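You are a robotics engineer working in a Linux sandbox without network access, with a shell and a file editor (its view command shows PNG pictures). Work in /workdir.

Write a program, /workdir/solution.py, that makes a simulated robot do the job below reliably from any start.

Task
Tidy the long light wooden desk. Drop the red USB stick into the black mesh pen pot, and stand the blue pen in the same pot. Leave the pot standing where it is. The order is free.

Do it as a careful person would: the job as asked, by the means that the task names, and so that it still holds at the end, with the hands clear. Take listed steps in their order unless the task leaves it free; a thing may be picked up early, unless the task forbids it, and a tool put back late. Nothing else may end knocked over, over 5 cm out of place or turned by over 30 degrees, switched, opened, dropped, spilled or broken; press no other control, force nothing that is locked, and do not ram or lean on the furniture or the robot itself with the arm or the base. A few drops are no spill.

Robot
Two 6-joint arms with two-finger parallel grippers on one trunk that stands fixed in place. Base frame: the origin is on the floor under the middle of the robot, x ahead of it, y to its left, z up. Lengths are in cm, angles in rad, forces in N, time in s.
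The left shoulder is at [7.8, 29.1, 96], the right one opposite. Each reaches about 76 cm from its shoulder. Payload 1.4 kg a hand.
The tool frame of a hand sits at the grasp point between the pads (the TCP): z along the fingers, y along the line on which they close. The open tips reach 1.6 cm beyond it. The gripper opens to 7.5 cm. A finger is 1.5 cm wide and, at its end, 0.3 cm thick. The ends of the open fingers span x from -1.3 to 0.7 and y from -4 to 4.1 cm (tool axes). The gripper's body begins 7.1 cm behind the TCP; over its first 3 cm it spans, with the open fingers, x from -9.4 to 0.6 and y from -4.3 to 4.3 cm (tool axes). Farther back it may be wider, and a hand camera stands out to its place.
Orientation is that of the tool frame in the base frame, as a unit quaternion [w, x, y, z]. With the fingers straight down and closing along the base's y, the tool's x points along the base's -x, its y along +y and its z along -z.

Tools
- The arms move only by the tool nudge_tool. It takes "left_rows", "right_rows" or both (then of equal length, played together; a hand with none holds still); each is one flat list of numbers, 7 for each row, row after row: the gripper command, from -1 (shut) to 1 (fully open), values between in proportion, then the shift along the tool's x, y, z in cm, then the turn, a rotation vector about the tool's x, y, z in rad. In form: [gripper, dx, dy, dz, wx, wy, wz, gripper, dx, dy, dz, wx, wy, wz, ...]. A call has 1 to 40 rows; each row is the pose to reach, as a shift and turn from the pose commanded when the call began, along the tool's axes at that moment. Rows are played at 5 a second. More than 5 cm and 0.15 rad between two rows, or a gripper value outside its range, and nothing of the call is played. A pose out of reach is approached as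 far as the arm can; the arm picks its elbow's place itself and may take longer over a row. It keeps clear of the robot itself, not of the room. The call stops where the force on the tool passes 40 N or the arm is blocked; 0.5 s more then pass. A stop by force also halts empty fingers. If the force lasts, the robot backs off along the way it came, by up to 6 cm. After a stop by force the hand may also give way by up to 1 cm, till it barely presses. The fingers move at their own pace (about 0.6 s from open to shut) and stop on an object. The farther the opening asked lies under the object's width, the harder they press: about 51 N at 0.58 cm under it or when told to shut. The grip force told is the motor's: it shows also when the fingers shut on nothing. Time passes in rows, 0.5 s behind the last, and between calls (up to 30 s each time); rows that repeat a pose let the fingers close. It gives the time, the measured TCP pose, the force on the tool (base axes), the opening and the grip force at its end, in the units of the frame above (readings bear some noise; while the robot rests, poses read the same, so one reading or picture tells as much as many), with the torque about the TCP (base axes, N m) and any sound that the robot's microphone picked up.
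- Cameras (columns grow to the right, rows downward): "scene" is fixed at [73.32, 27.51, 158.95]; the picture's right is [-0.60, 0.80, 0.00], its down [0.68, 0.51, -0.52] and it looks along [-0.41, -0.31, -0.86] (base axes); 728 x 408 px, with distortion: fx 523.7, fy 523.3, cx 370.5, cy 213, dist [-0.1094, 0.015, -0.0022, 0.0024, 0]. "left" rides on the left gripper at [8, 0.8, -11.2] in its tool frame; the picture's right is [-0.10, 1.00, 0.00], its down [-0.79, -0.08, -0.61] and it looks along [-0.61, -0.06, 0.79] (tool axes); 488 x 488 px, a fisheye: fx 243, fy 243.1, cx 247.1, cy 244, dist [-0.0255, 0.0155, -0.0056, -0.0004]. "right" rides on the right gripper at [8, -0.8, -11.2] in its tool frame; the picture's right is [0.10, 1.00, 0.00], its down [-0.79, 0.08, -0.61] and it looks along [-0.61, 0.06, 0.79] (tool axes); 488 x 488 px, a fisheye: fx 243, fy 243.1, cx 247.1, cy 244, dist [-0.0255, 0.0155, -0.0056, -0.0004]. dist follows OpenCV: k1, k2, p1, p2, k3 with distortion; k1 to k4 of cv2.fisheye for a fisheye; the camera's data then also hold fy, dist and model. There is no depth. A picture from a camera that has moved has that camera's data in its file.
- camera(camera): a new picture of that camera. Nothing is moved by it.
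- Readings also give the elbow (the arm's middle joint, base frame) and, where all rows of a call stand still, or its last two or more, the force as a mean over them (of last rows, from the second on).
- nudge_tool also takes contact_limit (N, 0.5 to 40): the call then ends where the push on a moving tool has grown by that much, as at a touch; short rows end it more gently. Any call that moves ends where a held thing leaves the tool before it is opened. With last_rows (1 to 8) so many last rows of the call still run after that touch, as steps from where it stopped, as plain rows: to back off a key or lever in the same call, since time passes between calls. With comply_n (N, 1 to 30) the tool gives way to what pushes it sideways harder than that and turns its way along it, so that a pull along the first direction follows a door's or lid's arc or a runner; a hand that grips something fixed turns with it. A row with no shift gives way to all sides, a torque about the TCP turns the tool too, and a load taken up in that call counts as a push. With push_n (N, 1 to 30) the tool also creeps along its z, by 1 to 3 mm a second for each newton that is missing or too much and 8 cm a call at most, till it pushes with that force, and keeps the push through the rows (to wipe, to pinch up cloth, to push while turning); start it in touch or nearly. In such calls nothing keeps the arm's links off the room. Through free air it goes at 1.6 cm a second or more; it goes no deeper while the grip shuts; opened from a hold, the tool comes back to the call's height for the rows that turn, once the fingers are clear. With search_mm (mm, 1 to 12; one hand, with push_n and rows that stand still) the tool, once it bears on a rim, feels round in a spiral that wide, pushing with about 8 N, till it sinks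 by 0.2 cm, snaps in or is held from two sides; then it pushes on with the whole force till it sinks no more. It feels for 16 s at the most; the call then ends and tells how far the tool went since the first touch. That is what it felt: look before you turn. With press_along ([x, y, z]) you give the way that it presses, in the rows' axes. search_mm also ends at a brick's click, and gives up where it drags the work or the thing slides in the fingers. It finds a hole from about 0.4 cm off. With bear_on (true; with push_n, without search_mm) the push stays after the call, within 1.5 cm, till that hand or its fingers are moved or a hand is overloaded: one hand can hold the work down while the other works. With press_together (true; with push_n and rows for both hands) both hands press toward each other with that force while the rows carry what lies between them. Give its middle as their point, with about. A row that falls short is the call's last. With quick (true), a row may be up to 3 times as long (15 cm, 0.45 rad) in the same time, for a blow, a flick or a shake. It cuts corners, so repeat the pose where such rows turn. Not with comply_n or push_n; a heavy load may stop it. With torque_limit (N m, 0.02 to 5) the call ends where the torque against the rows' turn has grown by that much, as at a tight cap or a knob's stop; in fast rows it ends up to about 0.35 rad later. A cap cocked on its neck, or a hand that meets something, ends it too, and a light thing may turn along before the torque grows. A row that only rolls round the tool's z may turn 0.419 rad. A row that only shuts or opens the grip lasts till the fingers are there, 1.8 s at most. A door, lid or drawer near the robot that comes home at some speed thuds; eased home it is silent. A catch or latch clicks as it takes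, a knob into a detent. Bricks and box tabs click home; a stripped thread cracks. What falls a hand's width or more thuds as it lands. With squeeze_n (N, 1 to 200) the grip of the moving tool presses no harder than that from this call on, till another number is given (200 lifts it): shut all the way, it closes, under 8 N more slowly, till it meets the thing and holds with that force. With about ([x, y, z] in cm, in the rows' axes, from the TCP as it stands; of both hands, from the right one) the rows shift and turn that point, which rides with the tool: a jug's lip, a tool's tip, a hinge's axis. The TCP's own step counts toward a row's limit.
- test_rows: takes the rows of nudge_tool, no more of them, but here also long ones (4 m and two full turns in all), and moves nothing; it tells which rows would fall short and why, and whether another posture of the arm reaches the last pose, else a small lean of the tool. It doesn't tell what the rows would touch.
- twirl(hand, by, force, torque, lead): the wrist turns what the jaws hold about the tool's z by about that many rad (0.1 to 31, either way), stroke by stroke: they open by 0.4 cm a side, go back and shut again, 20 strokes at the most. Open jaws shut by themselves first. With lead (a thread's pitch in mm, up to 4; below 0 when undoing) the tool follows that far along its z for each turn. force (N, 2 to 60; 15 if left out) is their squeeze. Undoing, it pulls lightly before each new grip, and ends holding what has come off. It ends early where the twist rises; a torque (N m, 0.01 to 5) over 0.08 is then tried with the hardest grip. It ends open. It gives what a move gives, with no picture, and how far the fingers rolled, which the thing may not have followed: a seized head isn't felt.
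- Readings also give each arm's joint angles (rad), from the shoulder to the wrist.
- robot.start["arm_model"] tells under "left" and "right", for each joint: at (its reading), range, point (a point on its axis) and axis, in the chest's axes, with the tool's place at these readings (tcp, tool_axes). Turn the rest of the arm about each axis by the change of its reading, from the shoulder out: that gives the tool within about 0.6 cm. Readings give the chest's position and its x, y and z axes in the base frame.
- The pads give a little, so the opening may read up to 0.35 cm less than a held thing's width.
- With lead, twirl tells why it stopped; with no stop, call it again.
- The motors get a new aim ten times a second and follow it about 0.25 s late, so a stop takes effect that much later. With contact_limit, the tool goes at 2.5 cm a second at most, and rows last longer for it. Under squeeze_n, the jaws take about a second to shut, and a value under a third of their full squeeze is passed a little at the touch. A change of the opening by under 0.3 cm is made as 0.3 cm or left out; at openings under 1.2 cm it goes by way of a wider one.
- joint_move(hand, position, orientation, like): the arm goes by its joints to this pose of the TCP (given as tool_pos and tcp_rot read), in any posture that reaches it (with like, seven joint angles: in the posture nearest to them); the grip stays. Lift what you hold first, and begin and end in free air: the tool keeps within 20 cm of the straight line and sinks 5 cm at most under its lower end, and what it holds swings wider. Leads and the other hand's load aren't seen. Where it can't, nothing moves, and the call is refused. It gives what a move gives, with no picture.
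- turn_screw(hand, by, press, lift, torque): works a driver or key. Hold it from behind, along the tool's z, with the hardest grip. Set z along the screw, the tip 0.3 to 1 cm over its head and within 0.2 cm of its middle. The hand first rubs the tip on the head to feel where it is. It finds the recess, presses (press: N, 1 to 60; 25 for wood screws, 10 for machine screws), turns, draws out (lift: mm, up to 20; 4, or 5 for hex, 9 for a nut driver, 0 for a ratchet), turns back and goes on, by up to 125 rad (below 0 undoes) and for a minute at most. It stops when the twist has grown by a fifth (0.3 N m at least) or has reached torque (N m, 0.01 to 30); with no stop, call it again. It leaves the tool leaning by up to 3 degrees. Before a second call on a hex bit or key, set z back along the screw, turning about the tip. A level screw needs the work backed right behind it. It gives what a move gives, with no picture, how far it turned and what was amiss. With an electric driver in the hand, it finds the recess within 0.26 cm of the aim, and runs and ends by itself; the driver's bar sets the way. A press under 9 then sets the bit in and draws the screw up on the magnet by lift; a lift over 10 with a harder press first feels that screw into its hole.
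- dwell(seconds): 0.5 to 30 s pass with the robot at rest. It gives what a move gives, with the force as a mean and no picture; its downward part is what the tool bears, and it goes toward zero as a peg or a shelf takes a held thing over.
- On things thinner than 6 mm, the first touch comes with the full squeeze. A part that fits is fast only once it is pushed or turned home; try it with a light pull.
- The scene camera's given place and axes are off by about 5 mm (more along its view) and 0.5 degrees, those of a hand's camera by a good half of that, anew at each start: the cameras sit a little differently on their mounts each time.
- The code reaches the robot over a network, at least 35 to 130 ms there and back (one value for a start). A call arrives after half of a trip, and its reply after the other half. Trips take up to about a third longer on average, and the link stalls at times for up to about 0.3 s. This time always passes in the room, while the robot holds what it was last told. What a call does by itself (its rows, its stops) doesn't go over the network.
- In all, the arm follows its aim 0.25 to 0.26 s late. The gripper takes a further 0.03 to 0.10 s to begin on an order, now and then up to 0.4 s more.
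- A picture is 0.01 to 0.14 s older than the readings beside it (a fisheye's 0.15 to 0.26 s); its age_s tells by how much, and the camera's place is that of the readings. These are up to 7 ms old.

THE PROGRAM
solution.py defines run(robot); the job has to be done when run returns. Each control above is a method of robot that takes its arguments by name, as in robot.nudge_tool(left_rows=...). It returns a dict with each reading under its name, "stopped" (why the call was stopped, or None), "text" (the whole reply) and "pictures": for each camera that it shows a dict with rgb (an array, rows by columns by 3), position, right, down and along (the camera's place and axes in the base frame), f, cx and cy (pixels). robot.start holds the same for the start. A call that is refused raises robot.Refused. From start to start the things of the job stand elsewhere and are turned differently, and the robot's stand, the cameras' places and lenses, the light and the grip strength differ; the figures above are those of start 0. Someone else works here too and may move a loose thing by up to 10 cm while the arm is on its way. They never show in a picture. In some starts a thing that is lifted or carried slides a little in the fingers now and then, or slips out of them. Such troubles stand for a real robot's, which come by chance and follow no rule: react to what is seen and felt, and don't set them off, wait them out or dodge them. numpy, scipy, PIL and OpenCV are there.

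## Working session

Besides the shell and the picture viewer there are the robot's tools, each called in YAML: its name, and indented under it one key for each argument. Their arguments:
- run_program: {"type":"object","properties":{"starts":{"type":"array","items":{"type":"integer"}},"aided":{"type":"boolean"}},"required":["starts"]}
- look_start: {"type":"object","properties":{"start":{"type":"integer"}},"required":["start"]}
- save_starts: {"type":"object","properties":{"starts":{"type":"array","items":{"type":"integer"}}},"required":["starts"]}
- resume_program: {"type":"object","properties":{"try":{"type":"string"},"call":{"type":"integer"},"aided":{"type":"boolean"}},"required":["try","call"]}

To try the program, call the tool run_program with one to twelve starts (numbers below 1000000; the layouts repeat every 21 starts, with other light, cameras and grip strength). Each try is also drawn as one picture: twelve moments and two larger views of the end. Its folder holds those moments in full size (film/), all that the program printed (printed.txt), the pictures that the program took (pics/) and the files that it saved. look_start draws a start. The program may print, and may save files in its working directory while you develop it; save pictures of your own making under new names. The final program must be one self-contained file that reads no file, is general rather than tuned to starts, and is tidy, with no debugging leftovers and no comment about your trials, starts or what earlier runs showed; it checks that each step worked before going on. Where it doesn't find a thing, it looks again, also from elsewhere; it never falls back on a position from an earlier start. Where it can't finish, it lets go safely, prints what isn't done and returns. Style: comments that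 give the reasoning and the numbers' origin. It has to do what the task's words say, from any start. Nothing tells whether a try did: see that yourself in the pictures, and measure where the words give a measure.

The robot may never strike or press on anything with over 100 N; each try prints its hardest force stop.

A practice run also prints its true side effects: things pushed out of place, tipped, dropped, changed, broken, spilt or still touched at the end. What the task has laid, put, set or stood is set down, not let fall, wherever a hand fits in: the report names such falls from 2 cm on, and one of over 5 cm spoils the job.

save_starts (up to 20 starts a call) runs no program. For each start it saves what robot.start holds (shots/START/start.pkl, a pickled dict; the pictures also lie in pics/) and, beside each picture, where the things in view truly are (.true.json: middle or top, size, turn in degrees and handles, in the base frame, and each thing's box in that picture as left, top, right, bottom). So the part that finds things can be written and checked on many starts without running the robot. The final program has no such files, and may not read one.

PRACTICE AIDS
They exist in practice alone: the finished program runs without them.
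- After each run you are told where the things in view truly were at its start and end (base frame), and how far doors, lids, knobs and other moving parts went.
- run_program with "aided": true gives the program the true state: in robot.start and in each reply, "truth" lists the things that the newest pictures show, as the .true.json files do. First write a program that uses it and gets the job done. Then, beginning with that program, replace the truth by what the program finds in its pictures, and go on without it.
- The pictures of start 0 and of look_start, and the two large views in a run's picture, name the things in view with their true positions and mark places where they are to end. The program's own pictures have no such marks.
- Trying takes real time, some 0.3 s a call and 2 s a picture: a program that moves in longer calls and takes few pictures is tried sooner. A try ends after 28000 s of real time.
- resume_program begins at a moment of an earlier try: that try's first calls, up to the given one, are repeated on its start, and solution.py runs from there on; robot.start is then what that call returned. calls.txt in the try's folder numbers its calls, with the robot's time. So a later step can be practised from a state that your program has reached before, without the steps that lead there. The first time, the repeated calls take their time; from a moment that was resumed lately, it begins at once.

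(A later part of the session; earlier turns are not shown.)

```bash
cd /workdir/dev && ls && cat build.sh && wc -l p*.py && cat p0_head.py p1_vision.py
```

```text
aided_job.py
base.py
build.sh
data.py
err.py
final.py
geo.py
harness.py
inject1.py
inject2.py
lib.py
margins.py
moves.py
old
p0_head.py
p1_vision.py
p2_arm.py
p3_plan.py
p4_move.py
p5_job.py
sheet.py
t_desk.py
t_hand.py
t_in.py
t_lying.py
t_map.py
t_moved.py
t_part.py
t_plan.py
t_pot.py
t_pot2.py
t_pot3.py
t_pot4.py
t_prof.py
t_refind.py
t_rel.py
t_touch.py
t_tv.py
t_wood.py
trace.py
tri.py
vis.py
#!/bin/sh
cd /workdir/dev
cat p0_head.py p1_vision.py p2_arm.py p3_plan.py > vis.py; cp vis.py lib.py
cat vis.py p4_move.py p5_job.py > final.py
if [ "$1" = final ]; then cp final.py ../solution.py; else cat final.py harness.py > ../solution.py; fi
python -m pyflakes final.py 2>/dev/null; python -c "import final"
  116 p0_head.py
  258 p1_vision.py
  179 p2_arm.py
  168 p3_plan.py
  180 p4_move.py
  269 p5_job.py
 1170 total
"""Put the red USB stick into the mesh pen pot and stand the blue pen in it.

Both things are handled alike: find them in the pictures, plan a grip and a way into the pot
that the arm can reach with room to spare, steer the last centimetres by the hand's own camera,
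and look afterwards whether it worked. The stick goes first, so that no pen juts out of the pot
while a hand works over it. Units: cm and rad, base frame, unless said otherwise.
"""
from dataclasses import dataclass, replace
from itertools import chain, product

import cv2
import numpy as np
from scipy import ndimage
from scipy.spatial.transform import Rotation

UP = np.array([0.0, 0.0, 1.0])
HANDS = ("left", "right")
CAMERAS = ("scene", *HANDS)

# Sizes of the furniture and the things. Where they stand is found anew in the pictures.
DESK_Z = 70.0
LYING_Z = DESK_Z + 0.5  # the middle of the stick or the pen on the desk
POT_RADIUS, POT_HEIGHT, POT_DEPTH = 4.0, 9.8, 9.4
RIM_Z = DESK_Z + POT_HEIGHT


@dataclass(frozen=True)
class Kind:
    """A long thing that lies flat on the desk."""
    name: str
    length: float
    width: float
    marks: tuple  # from the middle: where its colour begins and ends, and its plug or grip ends


USB = Kind("USB stick", 5.8, 1.8, (-2.9, 1.6, 2.9))
PEN = Kind("pen", 14.2, 1.0, (-6.2, 2.0, 5.4))


@dataclass
class Lying:
    """Where such a thing lies; the axis points to the stick's plug or the pen's point."""
    kind: Kind
    centre: np.ndarray
    axis: np.ndarray


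@dataclass
class Held:
    """Such a thing in the tool frame; lead points to the end that goes into the pot first."""
    kind: Kind
    centre: np.ndarray
    lead: np.ndarray
    sense: int  # +1 if that end is the plug or the point, else -1

    @property
    def end(self):
        return self.centre + self.lead * self.kind.length / 2

    @property
    def points(self):
        return self.centre + np.outer(np.linspace(-0.5, 0.5, 7) * self.kind.length, self.lead)

    @property
    def swing(self):
        """Its angle between the pads, from the tool's x toward z."""
        return np.arctan2(self.lead[2], self.lead[0])


class Setback(Exception):
    """A step did not work; the job can go on from a fresh look."""


def unit(v):
    return v / np.maximum(np.linalg.norm(v, axis=-1, keepdims=True), 1e-9)


def dot(a, b):
    return np.sum(a * b, axis=-1)


def apart(a, b):
    """Level distance."""
    return np.linalg.norm((a - b)[..., :2], axis=-1)


def heading(angle):
    """Level unit vector(s) at that angle from the base's x."""
    return np.stack([np.cos(angle), np.sin(angle), np.zeros_like(angle)], axis=-1)


def turned(axis, angle):
    """Rotation matrix (or matrices) about the named coordinate axis."""
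    angle = np.asarray(angle, float)
    return Rotation.from_euler(axis, angle.reshape(-1, 1)).as_matrix().reshape(*angle.shape, 3, 3)


def tool_axes(azimuth, pitch, side=0.0):
    """Fingers down with the tool's x along the azimuth, then swung toward that x by pitch and
    about the azimuth's line by side. A positive pitch raises the camera and lowers the body."""
    return turned("z", azimuth) @ turned("x", np.pi + np.asarray(side)) @ turned("y", pitch)


def to_base(pos, axes, points):
    """Tool-frame points in the base frame, for one pose or many."""
    return pos[..., None, :] + points @ np.swapaxes(axes, -1, -2)


def grid(*values):
    """All combinations of the values, as one flat array for each."""
    return [g.ravel() for g in np.meshgrid(*values, indexing="ij")]


def all_round(step):
    """Angles round the circle, step degrees apart."""
    return np.radians(np.arange(0, 360, step))


# ------------------------------------------------------------------ seeing

CELL = 0.3  # of the desk's map, which covers all that the arms reach
TOP_X, TOP_Y = np.meshgrid(np.arange(0, 100, CELL), np.arange(-70, 70, CELL), indexing="ij")
TOP = np.stack([TOP_X, TOP_Y, np.full_like(TOP_X, LYING_Z)], axis=-1)
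RING = heading(all_round(9))


def ramp(value, low, high):
    return np.clip((value - low) / (high - low), 0, 1)


class View:
    """A picture with its camera. Colours are taken as log ratios to the desk's wood, which
    removes the camera's own brightness and colour cast."""

    def __init__(self, picture):
        self.position = np.array(picture["position"], float)
        self.axes = np.column_stack([picture[name] for name in ("right", "down", "along")])
        self.focal = np.array([picture["f"], picture["fy"]])
        self.middle = np.array([picture["cx"], picture["cy"]])
        self.dist, self.fisheye = picture["dist"], picture["model"] == "fisheye"
        tone = np.log(cv2.GaussianBlur(np.float32(picture["rgb"]), (0, 0), 0.8) + 5)
        r, g, b = np.moveaxis(tone, -1, 0)
        yellowish = (abs(r - b - 0.3) < 0.2) & (abs(r - g - 0.06) < 0.12) & (g > np.log(50))
        wood = np.median(tone[yellowish], axis=0) if yellowish.any() else np.log([105, 100, 80])
        r, g, b = np.moveaxis(tone - wood, -1, 0)
        self.light = (r + g + b) / 3
        self.wood = np.float32((abs(r - b) < 0.16) & (abs(r - g) < 0.1) & (self.light > -0.7))
        # Red is about 0.9 redder than wood, blue 1.0 bluer. Both are dark in the other channels,
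        # which tells them from the pink box and the bluish floor.
        self.colour = {USB: ramp(r - g, 0.25, 0.65) * ramp(-g, 0.1, 0.4),
                       PEN: ramp(b - r, 0.35, 0.8) * ramp(-r, 0.15, 0.5)}
        # The pen's grip is black; the plug mirrors the room and is only known to differ from wood.
        nearby = cv2.GaussianBlur(self.light * self.wood, (0, 0), 12) / (
            cv2.GaussianBlur(self.wood, (0, 0), 12) + 1e-3)
        odd = np.maximum(ramp(abs(self.light - nearby), 0.15, 0.5), ramp(abs(b - r), 0.1, 0.3))
        self.tail = {USB: odd * (1 - self.colour[USB]),
                     PEN: ramp(-self.light, 0.3, 0.7) * (1 - self.colour[PEN])}

    def project(self, points):
        """Pixels (column, row) of these points; -1 for those outside the lens's field."""
        x, y, z = np.moveaxis((points - self.position) @ self.axes, -1, 0)
        off_axis = np.hypot(x, y) + 1e-9
        angle = np.arctan2(off_axis, z)
        k = self.dist
        if self.fisheye:
            gain = angle * np.polyval([k[3], k[2], k[1], k[0], 1], angle ** 2) / off_axis
            u, v = x * gain, y * gain
        else:
            x, y = x / np.maximum(z, 1), y / np.maximum(z, 1)
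            square = x * x + y * y
            gain = np.polyval([k[4], k[1], k[0], 1], square)
            u = x * gain + 2 * k[2] * x * y + k[3] * (square + 2 * x * x)
            v = y * gain + 2 * k[3] * x * y + k[2] * (square + 2 * y * y)
        pixels = np.stack([u, v], axis=-1) * self.focal + self.middle
        return np.where(angle[..., None] < (1.12 if self.fisheye else 0.8), pixels, -1.0)

    def sample(self, image, points, outside=0.0):
        """The image's values where these points show."""
        column, row = np.moveaxis(self.project(points), -1, 0)
        return ndimage.map_coordinates(image, [row, column], order=1, cval=outside)


def climb(match, candidates, step):
    """The best match near the candidates: keep the best few, scatter new ones about them and
    narrow the scatter. Returns its parameters and its score."""
    noise = np.random.default_rng(0)
    for narrowing in 0.75 ** np.arange(10):
        best = candidates[np.argsort(-match(candidates))[:25]]
        near = np.repeat(best, 16, axis=0)
        candidates = np.vstack([best, near + narrowing * step * noise.normal(size=near.shape)])
    scores = match(candidates)
    return candidates[np.argmax(scores)], scores.max()


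def pot_match(view, poses):
    """How well pots in these poses (rim centre, tilt along x and y) match, from 0 to 3: the shares
    of the rim that show as a dark band, of the walls as an outline, and of the foot as a dark disc."""
    centre = poses[:, None, :3]
    up = unit(np.column_stack([poses[:, 3:], np.ones(len(poses))]))[:, None]
    outward = RING - up * dot(RING, up)[..., None]

    def circle(drop, radius):
        points = centre - drop * up + radius * outward
        return points, unit(np.cross(points - view.position, np.cross(up, outward)))

    def light(points, across, *offsets):
        return [view.sample(view.light, points + d * across, np.nan) for d in offsets]

    def share(contrast, full):
        return np.nan_to_num(np.tanh(np.maximum(contrast, 0) / full)).mean(axis=1)

    inner, band, outer = light(*circle(0.35, POT_RADIUS - 0.1), -0.65, 0, 0.65)  # it is 0.7 cm high
    rim = share(np.minimum(inner, outer) - band, 0.4)

    sight = centre - view.position
    sight -= up * dot(sight, up)[..., None]
    sine = np.minimum(POT_RADIUS / np.linalg.norm(sight, axis=-1, keepdims=True), 1)
    sides = np.repeat([-1, 1], 12)[:, None] * np.cross(up, unit(sight))
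    grazed = np.sqrt(1 - sine ** 2) * sides - sine * unit(sight)
    drops = np.tile(np.linspace(0.3, 8.5, 12), 2)[:, None]
    inner, outer = light(centre - drops * up + (POT_RADIUS - 0.1) * grazed, grazed, -0.2, 0.3)
    walls = share(outer - inner, 0.4)

    edge, across = circle(POT_HEIGHT - 0.25, POT_RADIUS)
    inner, outer = light(edge, across, -0.4, 0.4)
    foot = share((outer - inner) * ramp(-inner, 0.4, 0.7), 0.45)
    on_desk = ramp(view.sample(view.wood, edge + 1.5 * across).mean(axis=1), 0, 0.15)
    return rim + walls + foot * on_desk


POT_SEEN = 1.5  # half of the full match; other dark things imitate one of its three parts at most


def find_pot(view):
    """The rim's centre, searched for all over the desk, or None."""
    x, y = grid(np.arange(10, 85.0), np.arange(-55, 55.0))
    poses = np.column_stack([x, y, np.tile([RIM_Z, 0, 0], (len(x), 1))])
    best, score = climb(lambda p: pot_match(view, p), poses, np.array([0.5, 0.5, 0, 0, 0]))
    return best[:3] if score > POT_SEEN else None


def fit_pot(view, guess, spread=5.0, least=POT_SEEN):
    """The rim's centre as a hand's camera shows it near the guess, or None. The hand's readings
    are off by some degrees, so height and tilt are fitted too, held lightly to the guess. The
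    usual spread also finds a pot that has been moved by 10 cm."""
    scale = np.array([spread, spread, min(spread, 1.5), 0.06, 0.06])
    start = np.array([*guess, 0, 0])

    def match(poses):
        return pot_match(view, poses) - 0.01 * np.sum(((poses - start) / scale) ** 2, axis=1)

    poses = start + scale * np.random.default_rng(0).normal(size=(12000, 5))
    best, score = climb(match, poses, np.array([0.5, 0.5, 0.5, 0.04, 0.04]))
    return best[:3] if score > least else None


def thing_match(view, kind, centres, axes):
    """Up to 1, how well sticks or pens in these places match: their colour on the body and not
    round it, then the plug or grip, which also tells which way they point."""
    def mean(image, begin, end, *offsets):
        along = np.linspace(begin, end, int(3 * (end - begin)) + 3)[:, None]
        points = centres[:, None] + along * axes[:, None]
        across = unit(np.cross(axes[:, None], points - view.position))
        return np.mean([view.sample(image, points + side * d * across).mean(axis=1)
                        for d in offsets for side in (-1, 1)], axis=0)

    begin, end, tail_end = kind.marks
    colour, tail, half = view.colour[kind], view.tail[kind], kind.width / 2
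    body = (mean(colour, begin, end, 0.2 * half, 0.7 * half)
            - 0.7 * mean(colour, begin, end, half + 0.2, half + 0.8)
            - 0.35 * (mean(colour, begin - 1.5, begin, 0.2) + mean(colour, end, end + 1.5, 0.2)))
    ending = mean(tail, tail_end - 1.2, tail_end, 0.25) - mean(tail, tail_end, tail_end + 1.2, 0.3)
    return 0.8 * body + 0.2 * ending


# The least match that counts. Blur or the pot's mesh thin the colour of a thing to about half.
THING_CLEAR, THING_FAINT = 0.45, 0.3


def find_lying(view, kind):
    """The thing lying flat on the desk, or None. The search starts from the narrow patches of its
    colour that have some wood round them, in the picture laid flat."""
    narrow = ndimage.white_tophat(view.sample(view.colour[kind], TOP), 11) > 0.4  # under 3.3 cm
    on_desk = ndimage.uniform_filter(view.sample(view.wood, TOP), 33) > 0.15  # within 5 cm
    seeds = TOP[narrow & on_desk]
    if not len(seeds):
        return None
    seeds = seeds[::len(seeds) // 150 + 1]
    index, angle = grid(np.arange(len(seeds)), all_round(10))

    def placed(poses):
        axes = heading(poses[..., 3])
        return poses[..., :3] - axes * np.mean(kind.marks[:2]), axes

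    best, score = climb(lambda poses: thing_match(view, kind, *placed(poses)),
                        np.column_stack([seeds[index], angle]), np.array([0.5, 0.5, 0, 0.1]))
    close = np.linalg.norm(best[:3] - view.position) < 45
    return Lying(kind, *placed(best)) if score > (THING_CLEAR if close else THING_FAINT) else None


def pen_in_hand(view, pose, held):
    """The held pen as the hand's camera shows it now, or None. It may have slid along itself or
    swung about the pads; sideways only the camera's mounting leaves it some play."""
    pos, axes = pose
    reach = dot(held.centre, held.lead)
    pads = held.centre - held.lead * reach
    usual, most = np.array([[0.7, 0.06, 0.3, 0.04], [2.5, 0.8, 0.5, 0.1]])

    def placed(changes):
        slide, swing, side, skew = changes.T
        lead = turned("z", skew) @ turned("y", swing) @ held.lead
        return pads + (reach + slide)[:, None] * lead + np.outer(side, [0, 1, 0]), lead

    def match(changes):
        centre, lead = placed(changes)
        return (thing_match(view, PEN, pos + centre @ axes.T, held.sense * lead @ axes.T)
                - 0.01 * np.log1p((changes / usual) ** 2).sum(axis=1))

    best, score = climb(match, most * np.random.default_rng(0).uniform(-1, 1, (6000, 4)), 0.15 * most)
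    centre, lead = placed(best[None])
    return Held(PEN, centre[0], lead[0], held.sense) if score > THING_CLEAR else None


def seen_in_pot(view, kind, rim):
    """Whether the thing shows inside the pot that has this rim: the stick as red on the floor,
    the pen as standing on the floor (or on the stick) and leaning on the rim."""
    floor = rim - POT_DEPTH * UP
    if kind is USB:
        x, y = grid(*[np.arange(-3.6, 3.7, 0.2)] * 2)
        spots = floor + np.column_stack([x, y, np.full(len(x), 0.7)])
        red = view.sample(view.colour[USB], spots[np.hypot(x, y) < POT_RADIUS - 0.3])
        return red.sum() * 0.2 ** 2 > 1.0  # cm2; seen on edge through the mesh it shows twice that

    def match(stands):
        foot_angle, top_angle, height, sense = stands.T
        foot = floor + 3.2 * heading(foot_angle) + np.outer(np.clip(height, 0, 2), UP)
        rising = unit(rim + 3.2 * heading(top_angle) - foot)
        return thing_match(view, PEN, foot + rising * PEN.length / 2, sense[:, None] * rising)

    stands = np.column_stack(grid(all_round(10), all_round(10), [0.2, 1.2], [1, -1]))
    return climb(match, stands, np.array([0.1, 0.1, 0.3, 0]))[1] > THING_FAINT


class Desk:
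    """Where the pictures have shown bare wood, kept as level distances from each cell.

    Large gaps in the wood, and all that lies behind it as seen from the robot, are clutter of
    unknown height. So are the bays between them that a 40 cm disc does not fit into: a screen
    overhangs its foot, and the hands' cameras see the wood beneath it."""

    def __init__(self, views, pot):
        def distance_to(cells):
            return ndimage.distance_transform_edt(~cells) * CELL

        wood, specks = apart(TOP, pot) < POT_RADIUS + 2, np.zeros(TOP_X.shape, bool)
        for view in views:
            # A hand's misread tilt shifts far things too much for a map.
            near = np.linalg.norm(TOP - view.position, axis=-1) < (70 if view.fisheye else np.inf)
            shown = near & (view.sample(view.wood, TOP) > 0.5)
            wood |= shown
            if not view.fisheye:  # small things vanish when the views are joined
                specks |= ndimage.binary_opening(ndimage.binary_closing(shown, iterations=6) & ~shown)
        labels = ndimage.label(ndimage.binary_opening(wood, iterations=3))[0]
        wood = labels == np.argmax(np.bincount(labels.ravel(), weights=labels.ravel() > 0))
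        gaps = np.maximum.accumulate(wood, axis=0) & ~wood & (TOP_X > 20)  # the beam hides the rest
        cores = distance_to(~gaps) > 2.5  # of gaps over 5 cm wide
        self.to_clutter = 20.0 - distance_to(distance_to(cores) > 20.0 + 2.5)  # below 0 inside it
        self.to_edge = distance_to(~ndimage.binary_fill_holes(wood))
        self.to_speck = distance_to(specks | ~wood)

    @staticmethod
    def read(field, points):
        cells = np.moveaxis(points[..., :2] - TOP[0, 0, :2], -1, 0) / CELL
        return ndimage.map_coordinates(field, cells, order=0, mode="nearest")
```

```bash
cd /workdir/dev && cat p2_arm.py p3_plan.py
```

```text
# ------------------------------------------------------------------ the arms' geometry

class Linkage:
    """Closed-form kinematics of one arm, sized from the robot's own arm model.

    The arm turns about the vertical, bends three times in that plane, then yaws and rolls at the
    wrist. Its angles are kept as (turn, shoulder, elbow, wrist pitch, yaw, roll), each measured
    from the straight link before it.
    """

    def __init__(self, model, chest):
        moving = [i for i, (low, high) in enumerate(model["range"]) if high > low]
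        point = np.array(model["point"])[moving] + chest
        axis = np.array(model["axis"])[moving]
        pos, axes = np.array(model["tcp"]) + chest, np.array(model["tool_axes"]).T
        wrist = point[4] + axis[4] * dot(point[5] - point[4], axis[4])  # where yaw and roll cross
        self.foot = np.array([point[0, 0], point[0, 1], point[1, 2]])
        self.offset = np.linalg.norm(point[1] - self.foot)
        self.lengths = np.linalg.norm(np.diff([*point[1:4], wrist], axis=0), axis=1)
        self.wrist_in_tool = (wrist - pos) @ axes
        angles = self.inverse(pos, axes)
        across = np.cross(UP, heading(angles[0]))
        own_axis = [UP, across, across, across, -heading(angles[0]), axes[:, 2]]
        sense = np.sign(dot(axis, np.array(own_axis)))
        travel = np.array(model["range"])[moving] - np.array(model["at"])[moving, None]
        self.low, self.high = np.sort(angles[:, None] + sense[:, None] * travel, axis=1).T

    def inverse(self, pos, axes):
        """Angles of the elbow-up posture; NaN where the pose is out of reach."""
        upper, fore, hand = self.lengths
        wrist = pos + axes @ self.wrist_in_tool - self.foot
        turn = np.arctan2(wrist[..., 1], wrist[..., 0])
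        out = heading(turn)
        x, z = axes[..., 0], axes[..., 2]
        yaw = np.arcsin(np.clip(dot(z, np.cross(UP, out)), -1, 1))
        pitch = np.arctan2(dot(z, out), z[..., 2]) % (2 * np.pi)
        unrolled = np.cos(pitch)[..., None] * out - np.sin(pitch)[..., None] * UP
        roll = np.arctan2(dot(x, np.cross(z, unrolled)), dot(x, unrolled))
        r = dot(wrist, out) - self.offset - hand * np.sin(pitch)
        h = wrist[..., 2] - hand * np.cos(pitch)
        with np.errstate(invalid="ignore"):
            elbow = np.arccos((r * r + h * h - upper ** 2 - fore ** 2) / (2 * upper * fore))
        shoulder = np.arctan2(r, h) - np.arctan2(fore * np.sin(elbow), upper + fore * np.cos(elbow))
        return np.stack([turn, shoulder, elbow, pitch - shoulder - elbow, yaw, roll], axis=-1)

    def forward(self, angles):
        """Tool position and axes, and the places of shoulder, elbow, wrist joint and yaw motor."""
        out = heading(angles[..., 0])
        pitch = np.cumsum(angles[..., 1:4], axis=-1)[..., None]
        along = np.sin(pitch) * out[..., None, :] + np.cos(pitch) * UP
        shoulder = self.foot + self.offset * out
        ends = shoulder[..., None, :] + np.cumsum(along * self.lengths[:, None], axis=-2)
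        elbow, joint, wrist = np.moveaxis(ends, -2, 0)
        yaw, roll = angles[..., 4, None], angles[..., 5, None]
        across = np.cross(UP, out)
        unrolled = np.cross(across, along[..., 2, :])
        z = np.cos(yaw) * along[..., 2, :] + np.sin(yaw) * across
        x = np.cos(roll) * unrolled + np.sin(roll) * np.cross(z, unrolled)
        axes = np.stack([x, np.cross(z, x), z], axis=-1)
        motor = wrist - 6.5 * unrolled  # it stands out along the yaw axis, opposite the camera
        return wrist - axes @ self.wrist_in_tool, axes, (shoulder, elbow, joint, motor)

    def slack(self, angles):
        """Distance to the nearest joint stop or to the straight elbow; -1 if out of reach."""
        room = np.minimum(angles - self.low, self.high - angles).min(axis=-1)
        return np.nan_to_num(np.minimum(room, 0.5 * (angles[..., 2] - 0.15)), nan=-1.0)

    def spheres(self, angles):
        """Centres of the spheres that stand for hand and arm, in the order of RADII."""
        pos, axes, (shoulder, elbow, joint, motor) = self.forward(angles)
        links = [motor, joint, (2 * joint + elbow) / 3, (joint + 2 * elbow) / 3, elbow,
                 (2 * elbow + shoulder) / 3, (elbow + 2 * shoulder) / 3, shoulder, shoulder - 6 * UP]
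        return np.concatenate([to_base(pos, axes, HAND[:, :3]), np.stack(links, axis=-2)], axis=-2)


def hand_spheres(opening):
    """Spheres (x, y, z, radius; tool frame) round the hand, from its data and its pictures: each
    finger is a wedge, straight on the camera's side, that thickens from 0.3 to 2.4 cm."""
    fingers = []
    for t in np.linspace(0, 1, 7):
        radius = 0.25 + 1.0 * t
        for y in (opening / 2 + radius, -opening / 2 - radius):
            fingers.append([0.7 - 0.6 * radius, y, 1.35 - 7.0 * t, radius])
            fingers.append([-0.8 - 7.5 * t, y, 1.35 - 7.3 * t, radius])
    body = [[x, y, -8.5, 2.0] for x in (-7.8, -4.4, -1.0) for y in (-3.2, 0, 3.2)]
    motors = [[-4.35, 0, z, 3.2] for z in (-12, -15.5, -19)]
    camera = [[8.7, 0, -12, 2.4], [4.5, 0, -12, 1.4], [1.5, 0, -12, 1.4]]
    return np.array(fingers + body + motors + camera)


HAND = hand_spheres(3.0)
RADII = np.concatenate([HAND[:, 3], [4.0, 4.5, 4.0, 4.0, 5.0, 4.0, 4.0, 5.0, 4.5]])
FINGERS = np.arange(len(RADII)) < 28
OUTBOARD = np.arange(len(RADII)) < len(HAND) + 4  # all that lies beyond the elbow


def box_distance(points, low, high):
    beyond = np.maximum(np.array(low) - points, points - np.array(high))
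    return np.linalg.norm(np.maximum(beyond, 0), axis=-1) + np.minimum(beyond.max(axis=-1), 0)


def trunk_distance(points):
    """To the robot's own stand: the beam that carries the arms, its column and the mast."""
    beam = box_distance(points, (-7, -43, 80), (16.5, 43, 86.5))
    column = box_distance(points, (-7, -7, 0), (7, 7, 80))
    return np.minimum(np.minimum(beam, column), np.hypot(points[..., 0], points[..., 1]) - 3)


def pot_distance(points, pot, hollow=False):
    """To the pot as a solid cylinder, or to its 0.3 cm wall alone."""
    radial = apart(points, pot) - POT_RADIUS
    if hollow:
        radial = np.maximum(radial, -radial - 0.3)
    above = points[..., 2] - RIM_Z
    return (np.hypot(np.maximum(radial, 0), np.maximum(above, 0))
            + np.minimum(np.maximum(radial, above), 0))


FORBIDDEN = 100.0


def shortfall(have, want, least):
    """Cost of a margin: 0 from want on, 1 at least, and FORBIDDEN below that."""
    return (np.maximum(want - have, 0) / (want - least)) ** 2 + FORBIDDEN * (have < least)


@dataclass
class Surroundings:
    """Rates postures of one arm by their room to all that it must not touch."""
    linkage: Linkage
    other_arm: np.ndarray  # its spheres
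    pot: np.ndarray  # None, like the desk, until it has been found
    desk: Desk
    bad_postures: list  # in which something went wrong; others are preferred from then on

    def cost(self, angles, load=None, at_pot=False):
        """load: tool-frame points of a carried thing. at_pot: the fingers may enter the pot.

        The wanted margins cover the arm's lag and its 2 to 6 degrees of misreading."""
        slack = self.linkage.slack(angles)
        total = shortfall(slack, 0.25, 0.04) + FORBIDDEN * (slack < 0)
        ok = slack >= 0
        if not ok.any():
            return total
        every = self.linkage.spheres(angles[ok])
        spheres, radii, fingers = every[:, OUTBOARD], RADII[OUTBOARD], FINGERS[OUTBOARD]

        def least(distance, part=slice(None)):
            return (distance - radii)[:, part].min(axis=1)

        def gap(points, sizes):
            return (np.linalg.norm(spheres[:, :, None] - points, axis=-1) - sizes).min(axis=2)

        cost = shortfall(least(spheres[..., 2] - DESK_Z, ~fingers), 3.5, 1.3)
        cost += shortfall(least(trunk_distance(spheres)), 3.5, 0.8)
        cost += shortfall(least(gap(self.other_arm[~FINGERS], RADII[~FINGERS]), ~fingers), 8.0, 3.0)
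        own = gap(every[:, None, -4:], RADII[-4:])  # the upper arm and shoulder
        cost += shortfall(least(own, slice(len(HAND))), 3.0, 0.5)
        if self.desk is not None:
            to_pot = pot_distance(spheres, self.pot, hollow=at_pot)
            cost += shortfall(least(to_pot, ~fingers), 3.0, 0.9)
            cost += shortfall(least(to_pot, fingers), *((1.2, 0.4) if at_pot else (2.5, 0.6)))
            # The clutter's outline is rough, so it warns early but never forbids.
            to_clutter = least(Desk.read(self.desk.to_clutter, spheres))
            cost += (np.clip(7.0 - to_clutter, 0, 9.0) / 3.0) ** 2
        if load is not None:
            carried = to_base(*self.linkage.forward(angles[ok])[:2], load)
            cost += shortfall(trunk_distance(carried).min(axis=1), 4.0, 1.5)
            cost += shortfall(pot_distance(carried, self.pot).min(axis=1), 2.5, 1.0)
        for bad in self.bad_postures:
            cost += np.exp(-np.sum((angles[ok] - bad) ** 2, axis=1) / 0.4 ** 2)
        total[ok] += cost
        return total

    def worst(self, positions, axes, **options):
        """For each candidate the highest cost among its positions, all with the same axes."""
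        return np.max([self.cost(self.linkage.inverse(p, axes), **options) for p in positions], axis=0)


# ------------------------------------------------------------------ planning

HIGH, LOW = 12.0, 2.5  # heights over the grip from which the hand looks; HIGH clears the pot's rim
PITCHES = np.radians(np.arange(-45, 21, 5))  # beyond 20 degrees the gripper's body meets the desk
CAMERA_IN_TOOL = np.array([8.0, 0.0, -11.2])
TIP_CORNERS = np.array([[x, y, 1.6] for x in (-0.9, 0.7) for y in (-0.9, 0.9)])


@dataclass
class Grip:
    """A way to take a lying thing (or arrays of such ways), told so that it can follow a better
    sighting of the thing.

    The stick is held by its red body. The pen is held near one end, so that the other can reach
    the pot's floor with the fingers still over the rim: just behind the 1.7 cm metal point or
    the 0.9 cm button. Its long part lies on the camera's side, where the fingers are flat."""
    lead: np.ndarray  # roughly the way along the thing that the tool's x points
    pitch: float = 0.0
    side: float = 0.0
    skew: float = 0.0  # the closing fingers turn the thing by this much
    slide: float = 0.0  # from the usual place to hold, along lead

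    def sense(self, lying):
        return np.sign(dot(self.lead, lying.axis))

    def pose(self, lying):
        """The pose in which the fingertips rest on the desk, either side of the place to hold."""
        sense = self.sense(lying)
        lead = sense[..., None] * lying.axis
        back = PEN.length / 2 - np.where(sense > 0, 2.2, 2.5) if lying.kind is PEN else 0.5 * sense
        spot = lying.centre + lead * (self.slide - back)[..., None]
        axes = tool_axes(np.arctan2(lead[..., 1], lead[..., 0]) + self.skew, self.pitch, self.side)
        height = DESK_Z - to_base(np.zeros(3), axes, TIP_CORNERS)[..., 2].min(axis=-1)
        fingers = axes[..., 2]
        return spot + fingers * ((height - LYING_Z) / fingers[..., 2])[..., None], axes

    def held(self, lying):
        (pos, axes), sense = replace(self, skew=0.0).pose(lying), self.sense(lying)
        return Held(lying.kind, (lying.centre - pos) @ axes, sense * lying.axis @ axes, sense)


def descent_cost(room, pos, axes):
    return room.worst([pos + height * UP for height in (0, LOW, HIGH / 2, HIGH)], axes)


def way_in(held, rim, axes):
    """TCP positions with these axes: over the pot, part way in, and where to let go."""
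    lead = axes @ held.lead
    if held.kind is PEN:
        def end_at(depth):
            """The pen's end that deep, with the part that is in the pot centred in it."""
            return rim + 0.5 * depth * (lead / -lead[..., 2:] - UP) - axes @ held.end

        return rim + 3.0 * UP - axes @ held.end, end_at(4.0), end_at(POT_DEPTH - 0.4)
    # The stick is let go in the mouth, where it cannot miss and the fingers are still clear.
    level = rim - axes @ held.centre
    hang = np.abs(lead[..., 2:]) * USB.length / 2
    return [level + height * UP for height in (hang + 4, hang + 2, np.maximum(hang - 1, 0.3))]


def pot_look(held, rim, axes):
    """The pose before the way in from which the hand's camera sees the whole pot. Its view is free
    from 20 degrees short of the fingers' direction to 20 beyond, so the hand stands back until
    the pot's middle is well inside that, with the fingers 65 degrees from the vertical at most."""
    tilt = np.arccos(np.clip(-axes[..., 2, 2], -1, 1))
    capped = np.minimum(tilt, np.radians(65))
    axes = axes @ turned("y", tilt - capped)
    pos = way_in(held, rim, axes)[0] + (3.0 if held.kind is USB else 0.0) * UP
    backward = unit(np.cross(UP, axes[..., 1]))
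    camera = pos + axes @ CAMERA_IN_TOOL - (rim - POT_HEIGHT / 2 * UP)
    least, most = (camera[..., 2] * np.tan(capped + np.radians(sight)) - dot(camera, backward)
                   for sight in (-10, 5))
    return pos + backward * np.clip(0, least, most)[..., None], axes


def plan_drop(room, held):
    """The best tool axes with which to bring the held thing into the pot, and their cost."""
    if held.kind is PEN:
        # Leaning, the pen is let go near the way it will rest and the hand need not lie so flat;
        # 15 degrees still leave 2 cm to the wall at floor and rim.
        azimuth, lean = grid(all_round(15), np.radians([5, 10, 15, 20]))
        pitch = held.swing + lean - np.pi / 2
        liking = ((lean - np.radians(15)) / np.radians(20)) ** 2
    else:
        # The steeper the stick hangs, the more room it has in the mouth.
        azimuth, pitch = grid(all_round(15), np.radians(np.arange(-50, 1, 10)))
        liking = 0.5 * np.cos(held.swing - pitch) ** 2 + (pitch + np.radians(30)) ** 2
    axes = tool_axes(azimuth, pitch)
    look, look_axes = pot_look(held, room.pot, axes)
    over, part, last = way_in(held, room.pot, axes)
    cost = liking + room.worst([part, last], axes, at_pot=True) + np.maximum(
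        room.worst([look], look_axes, load=held.points), room.worst([over], axes, load=held.points))
    # An unbent wrist is read most truly.
    cost += 0.15 * np.nan_to_num(room.linkage.inverse(last, axes)[:, 4:] ** 2).sum(axis=1)
    best = np.argmin(cost)
    return axes[best], cost[best]


def plan_grip(rooms, lying):
    """The hand and its cheapest grip. One from which the thing has no way into the pot still
    serves to lay it down in a handier place, and is rated as such a detour."""
    detour = 4.0
    slides = [0.0, 4.8, 9.6] if lying.kind is PEN else [0.0]  # the pen's middle and its other end
    sense, *ways = grid([1, -1], PITCHES, np.radians(np.arange(-24, 25, 6)), np.radians([0, -20, 20]), slides)
    every = Grip(np.outer(sense, lying.axis), *ways)
    # Upright fingers get the most pad on a thing 1 cm high; tilted sideways by 24 degrees, they
    # reach only 0.2 cm past its middle. For the pen a little pitch is worth its price: the hand
    # lies that much less flat at the pot.
    liked = np.radians(10 if lying.kind is PEN else 0)
    liking = (((every.pitch - liked) / np.radians(30)) ** 2 + (every.skew / np.radians(15)) ** 2
              + (every.side / np.radians(15)) ** 2 + (every.side / np.radians(20)) ** 4)
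    choices = []
    for hand, room in rooms.items():
        cost = liking + descent_cost(room, *every.pose(lying))
        for pitch, slide in product(PITCHES, slides):  # the way in depends on these alone
            i = np.argmin(np.where((every.pitch == pitch) & (every.slide == slide), cost, np.inf))
            if cost[i] < FORBIDDEN:
                grip = Grip(every.lead[i], *(way[i] for way in ways))
                onward = detour if slide else min(plan_drop(room, grip.held(lying))[1], detour)
                choices.append((cost[i] + onward, hand, grip))
    if not choices:
        raise Setback("no hand has room to take it")
    return min(choices, key=lambda choice: choice[0])[1:]


def plan_lay_down(rooms, hand, held):
    """The pose in which this hand lays its load on bare wood, handy for the hand that has the
    best way into the pot."""
    x, y, angle = grid(np.arange(20, 61.0, 4), np.arange(-32, 33.0, 4), all_round(30))
    places = Lying(held.kind, np.column_stack([x, y, np.full(len(x), LYING_Z)]), heading(angle))
    room = rooms[hand]
    pos, axes = Grip(held.sense * places.axis, np.clip(held.swing, PITCHES[0], PITCHES[-1])).pose(places)
    covered = to_base(pos, axes, held.points)
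    to_speck, to_edge, to_clutter = (Desk.read(field, covered).min(axis=1) for field in (
        room.desk.to_speck, room.desk.to_edge, room.desk.to_clutter))
    to_trunk = trunk_distance(covered + 12.0 * UP).min(axis=1)  # at the beam's height
    # With 15 cm all round, it can still be taken if someone moves it by 10 cm.
    cost = (descent_cost(room, pos, axes) + shortfall(to_speck, 5.0, 2.5)
            + shortfall(pot_distance(covered, room.pot).min(axis=1), 10.0, 3.0)
            + (np.maximum(15.0 - np.minimum(np.minimum(to_edge, to_clutter), to_trunk), 0) / 7.0) ** 2)
    anywhere = Lying(held.kind, places.centre[0], places.axis[0])
    taker = min(rooms.values(), key=lambda each: plan_drop(each, Grip(anywhere.axis).held(anywhere))[1])
    laid = Lying(held.kind, covered.mean(axis=1), places.axis)
    retake = [descent_cost(taker, *Grip(way * laid.axis).pose(laid)) for way in (1, -1)]
    cost += np.minimum(np.min(retake, axis=0), 10.0)  # out of its reach, a second detour will do
    best = np.argmin(cost)
    if cost[best] >= FORBIDDEN:
        raise Setback("there is no room to lay it down")
    return pos[best], axes[best]


def plan_look(room, spot):
    """Arm angles for a close look at the spot, and their cost. It is put 22 cm ahead of the
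    fingers: they do not hide it there, and they stay above a pen that stands in the pot."""
    azimuth, pitch = grid(all_round(30), np.radians([-30, -15, 0, 15]))
    axes = tool_axes(azimuth, pitch)
    angles = room.linkage.inverse(spot - 22.0 * axes[..., 2], axes)
    cost = room.cost(angles) + 0.15 * np.nan_to_num(angles[:, 4:] ** 2).sum(axis=1)
    return angles[np.argmin(cost)], cost.min()


def resting(hand):
    """Arm angles for resting: folded back in front of its shoulder, well over the desk and out of
    the other arm's way, with the camera toward the middle of the desk."""
    inward = -1 if hand == "left" else 1
    return np.array([0.05 * inward, -0.3, 1.8, 1.3, 0.2 * inward, -0.3 * inward])
```

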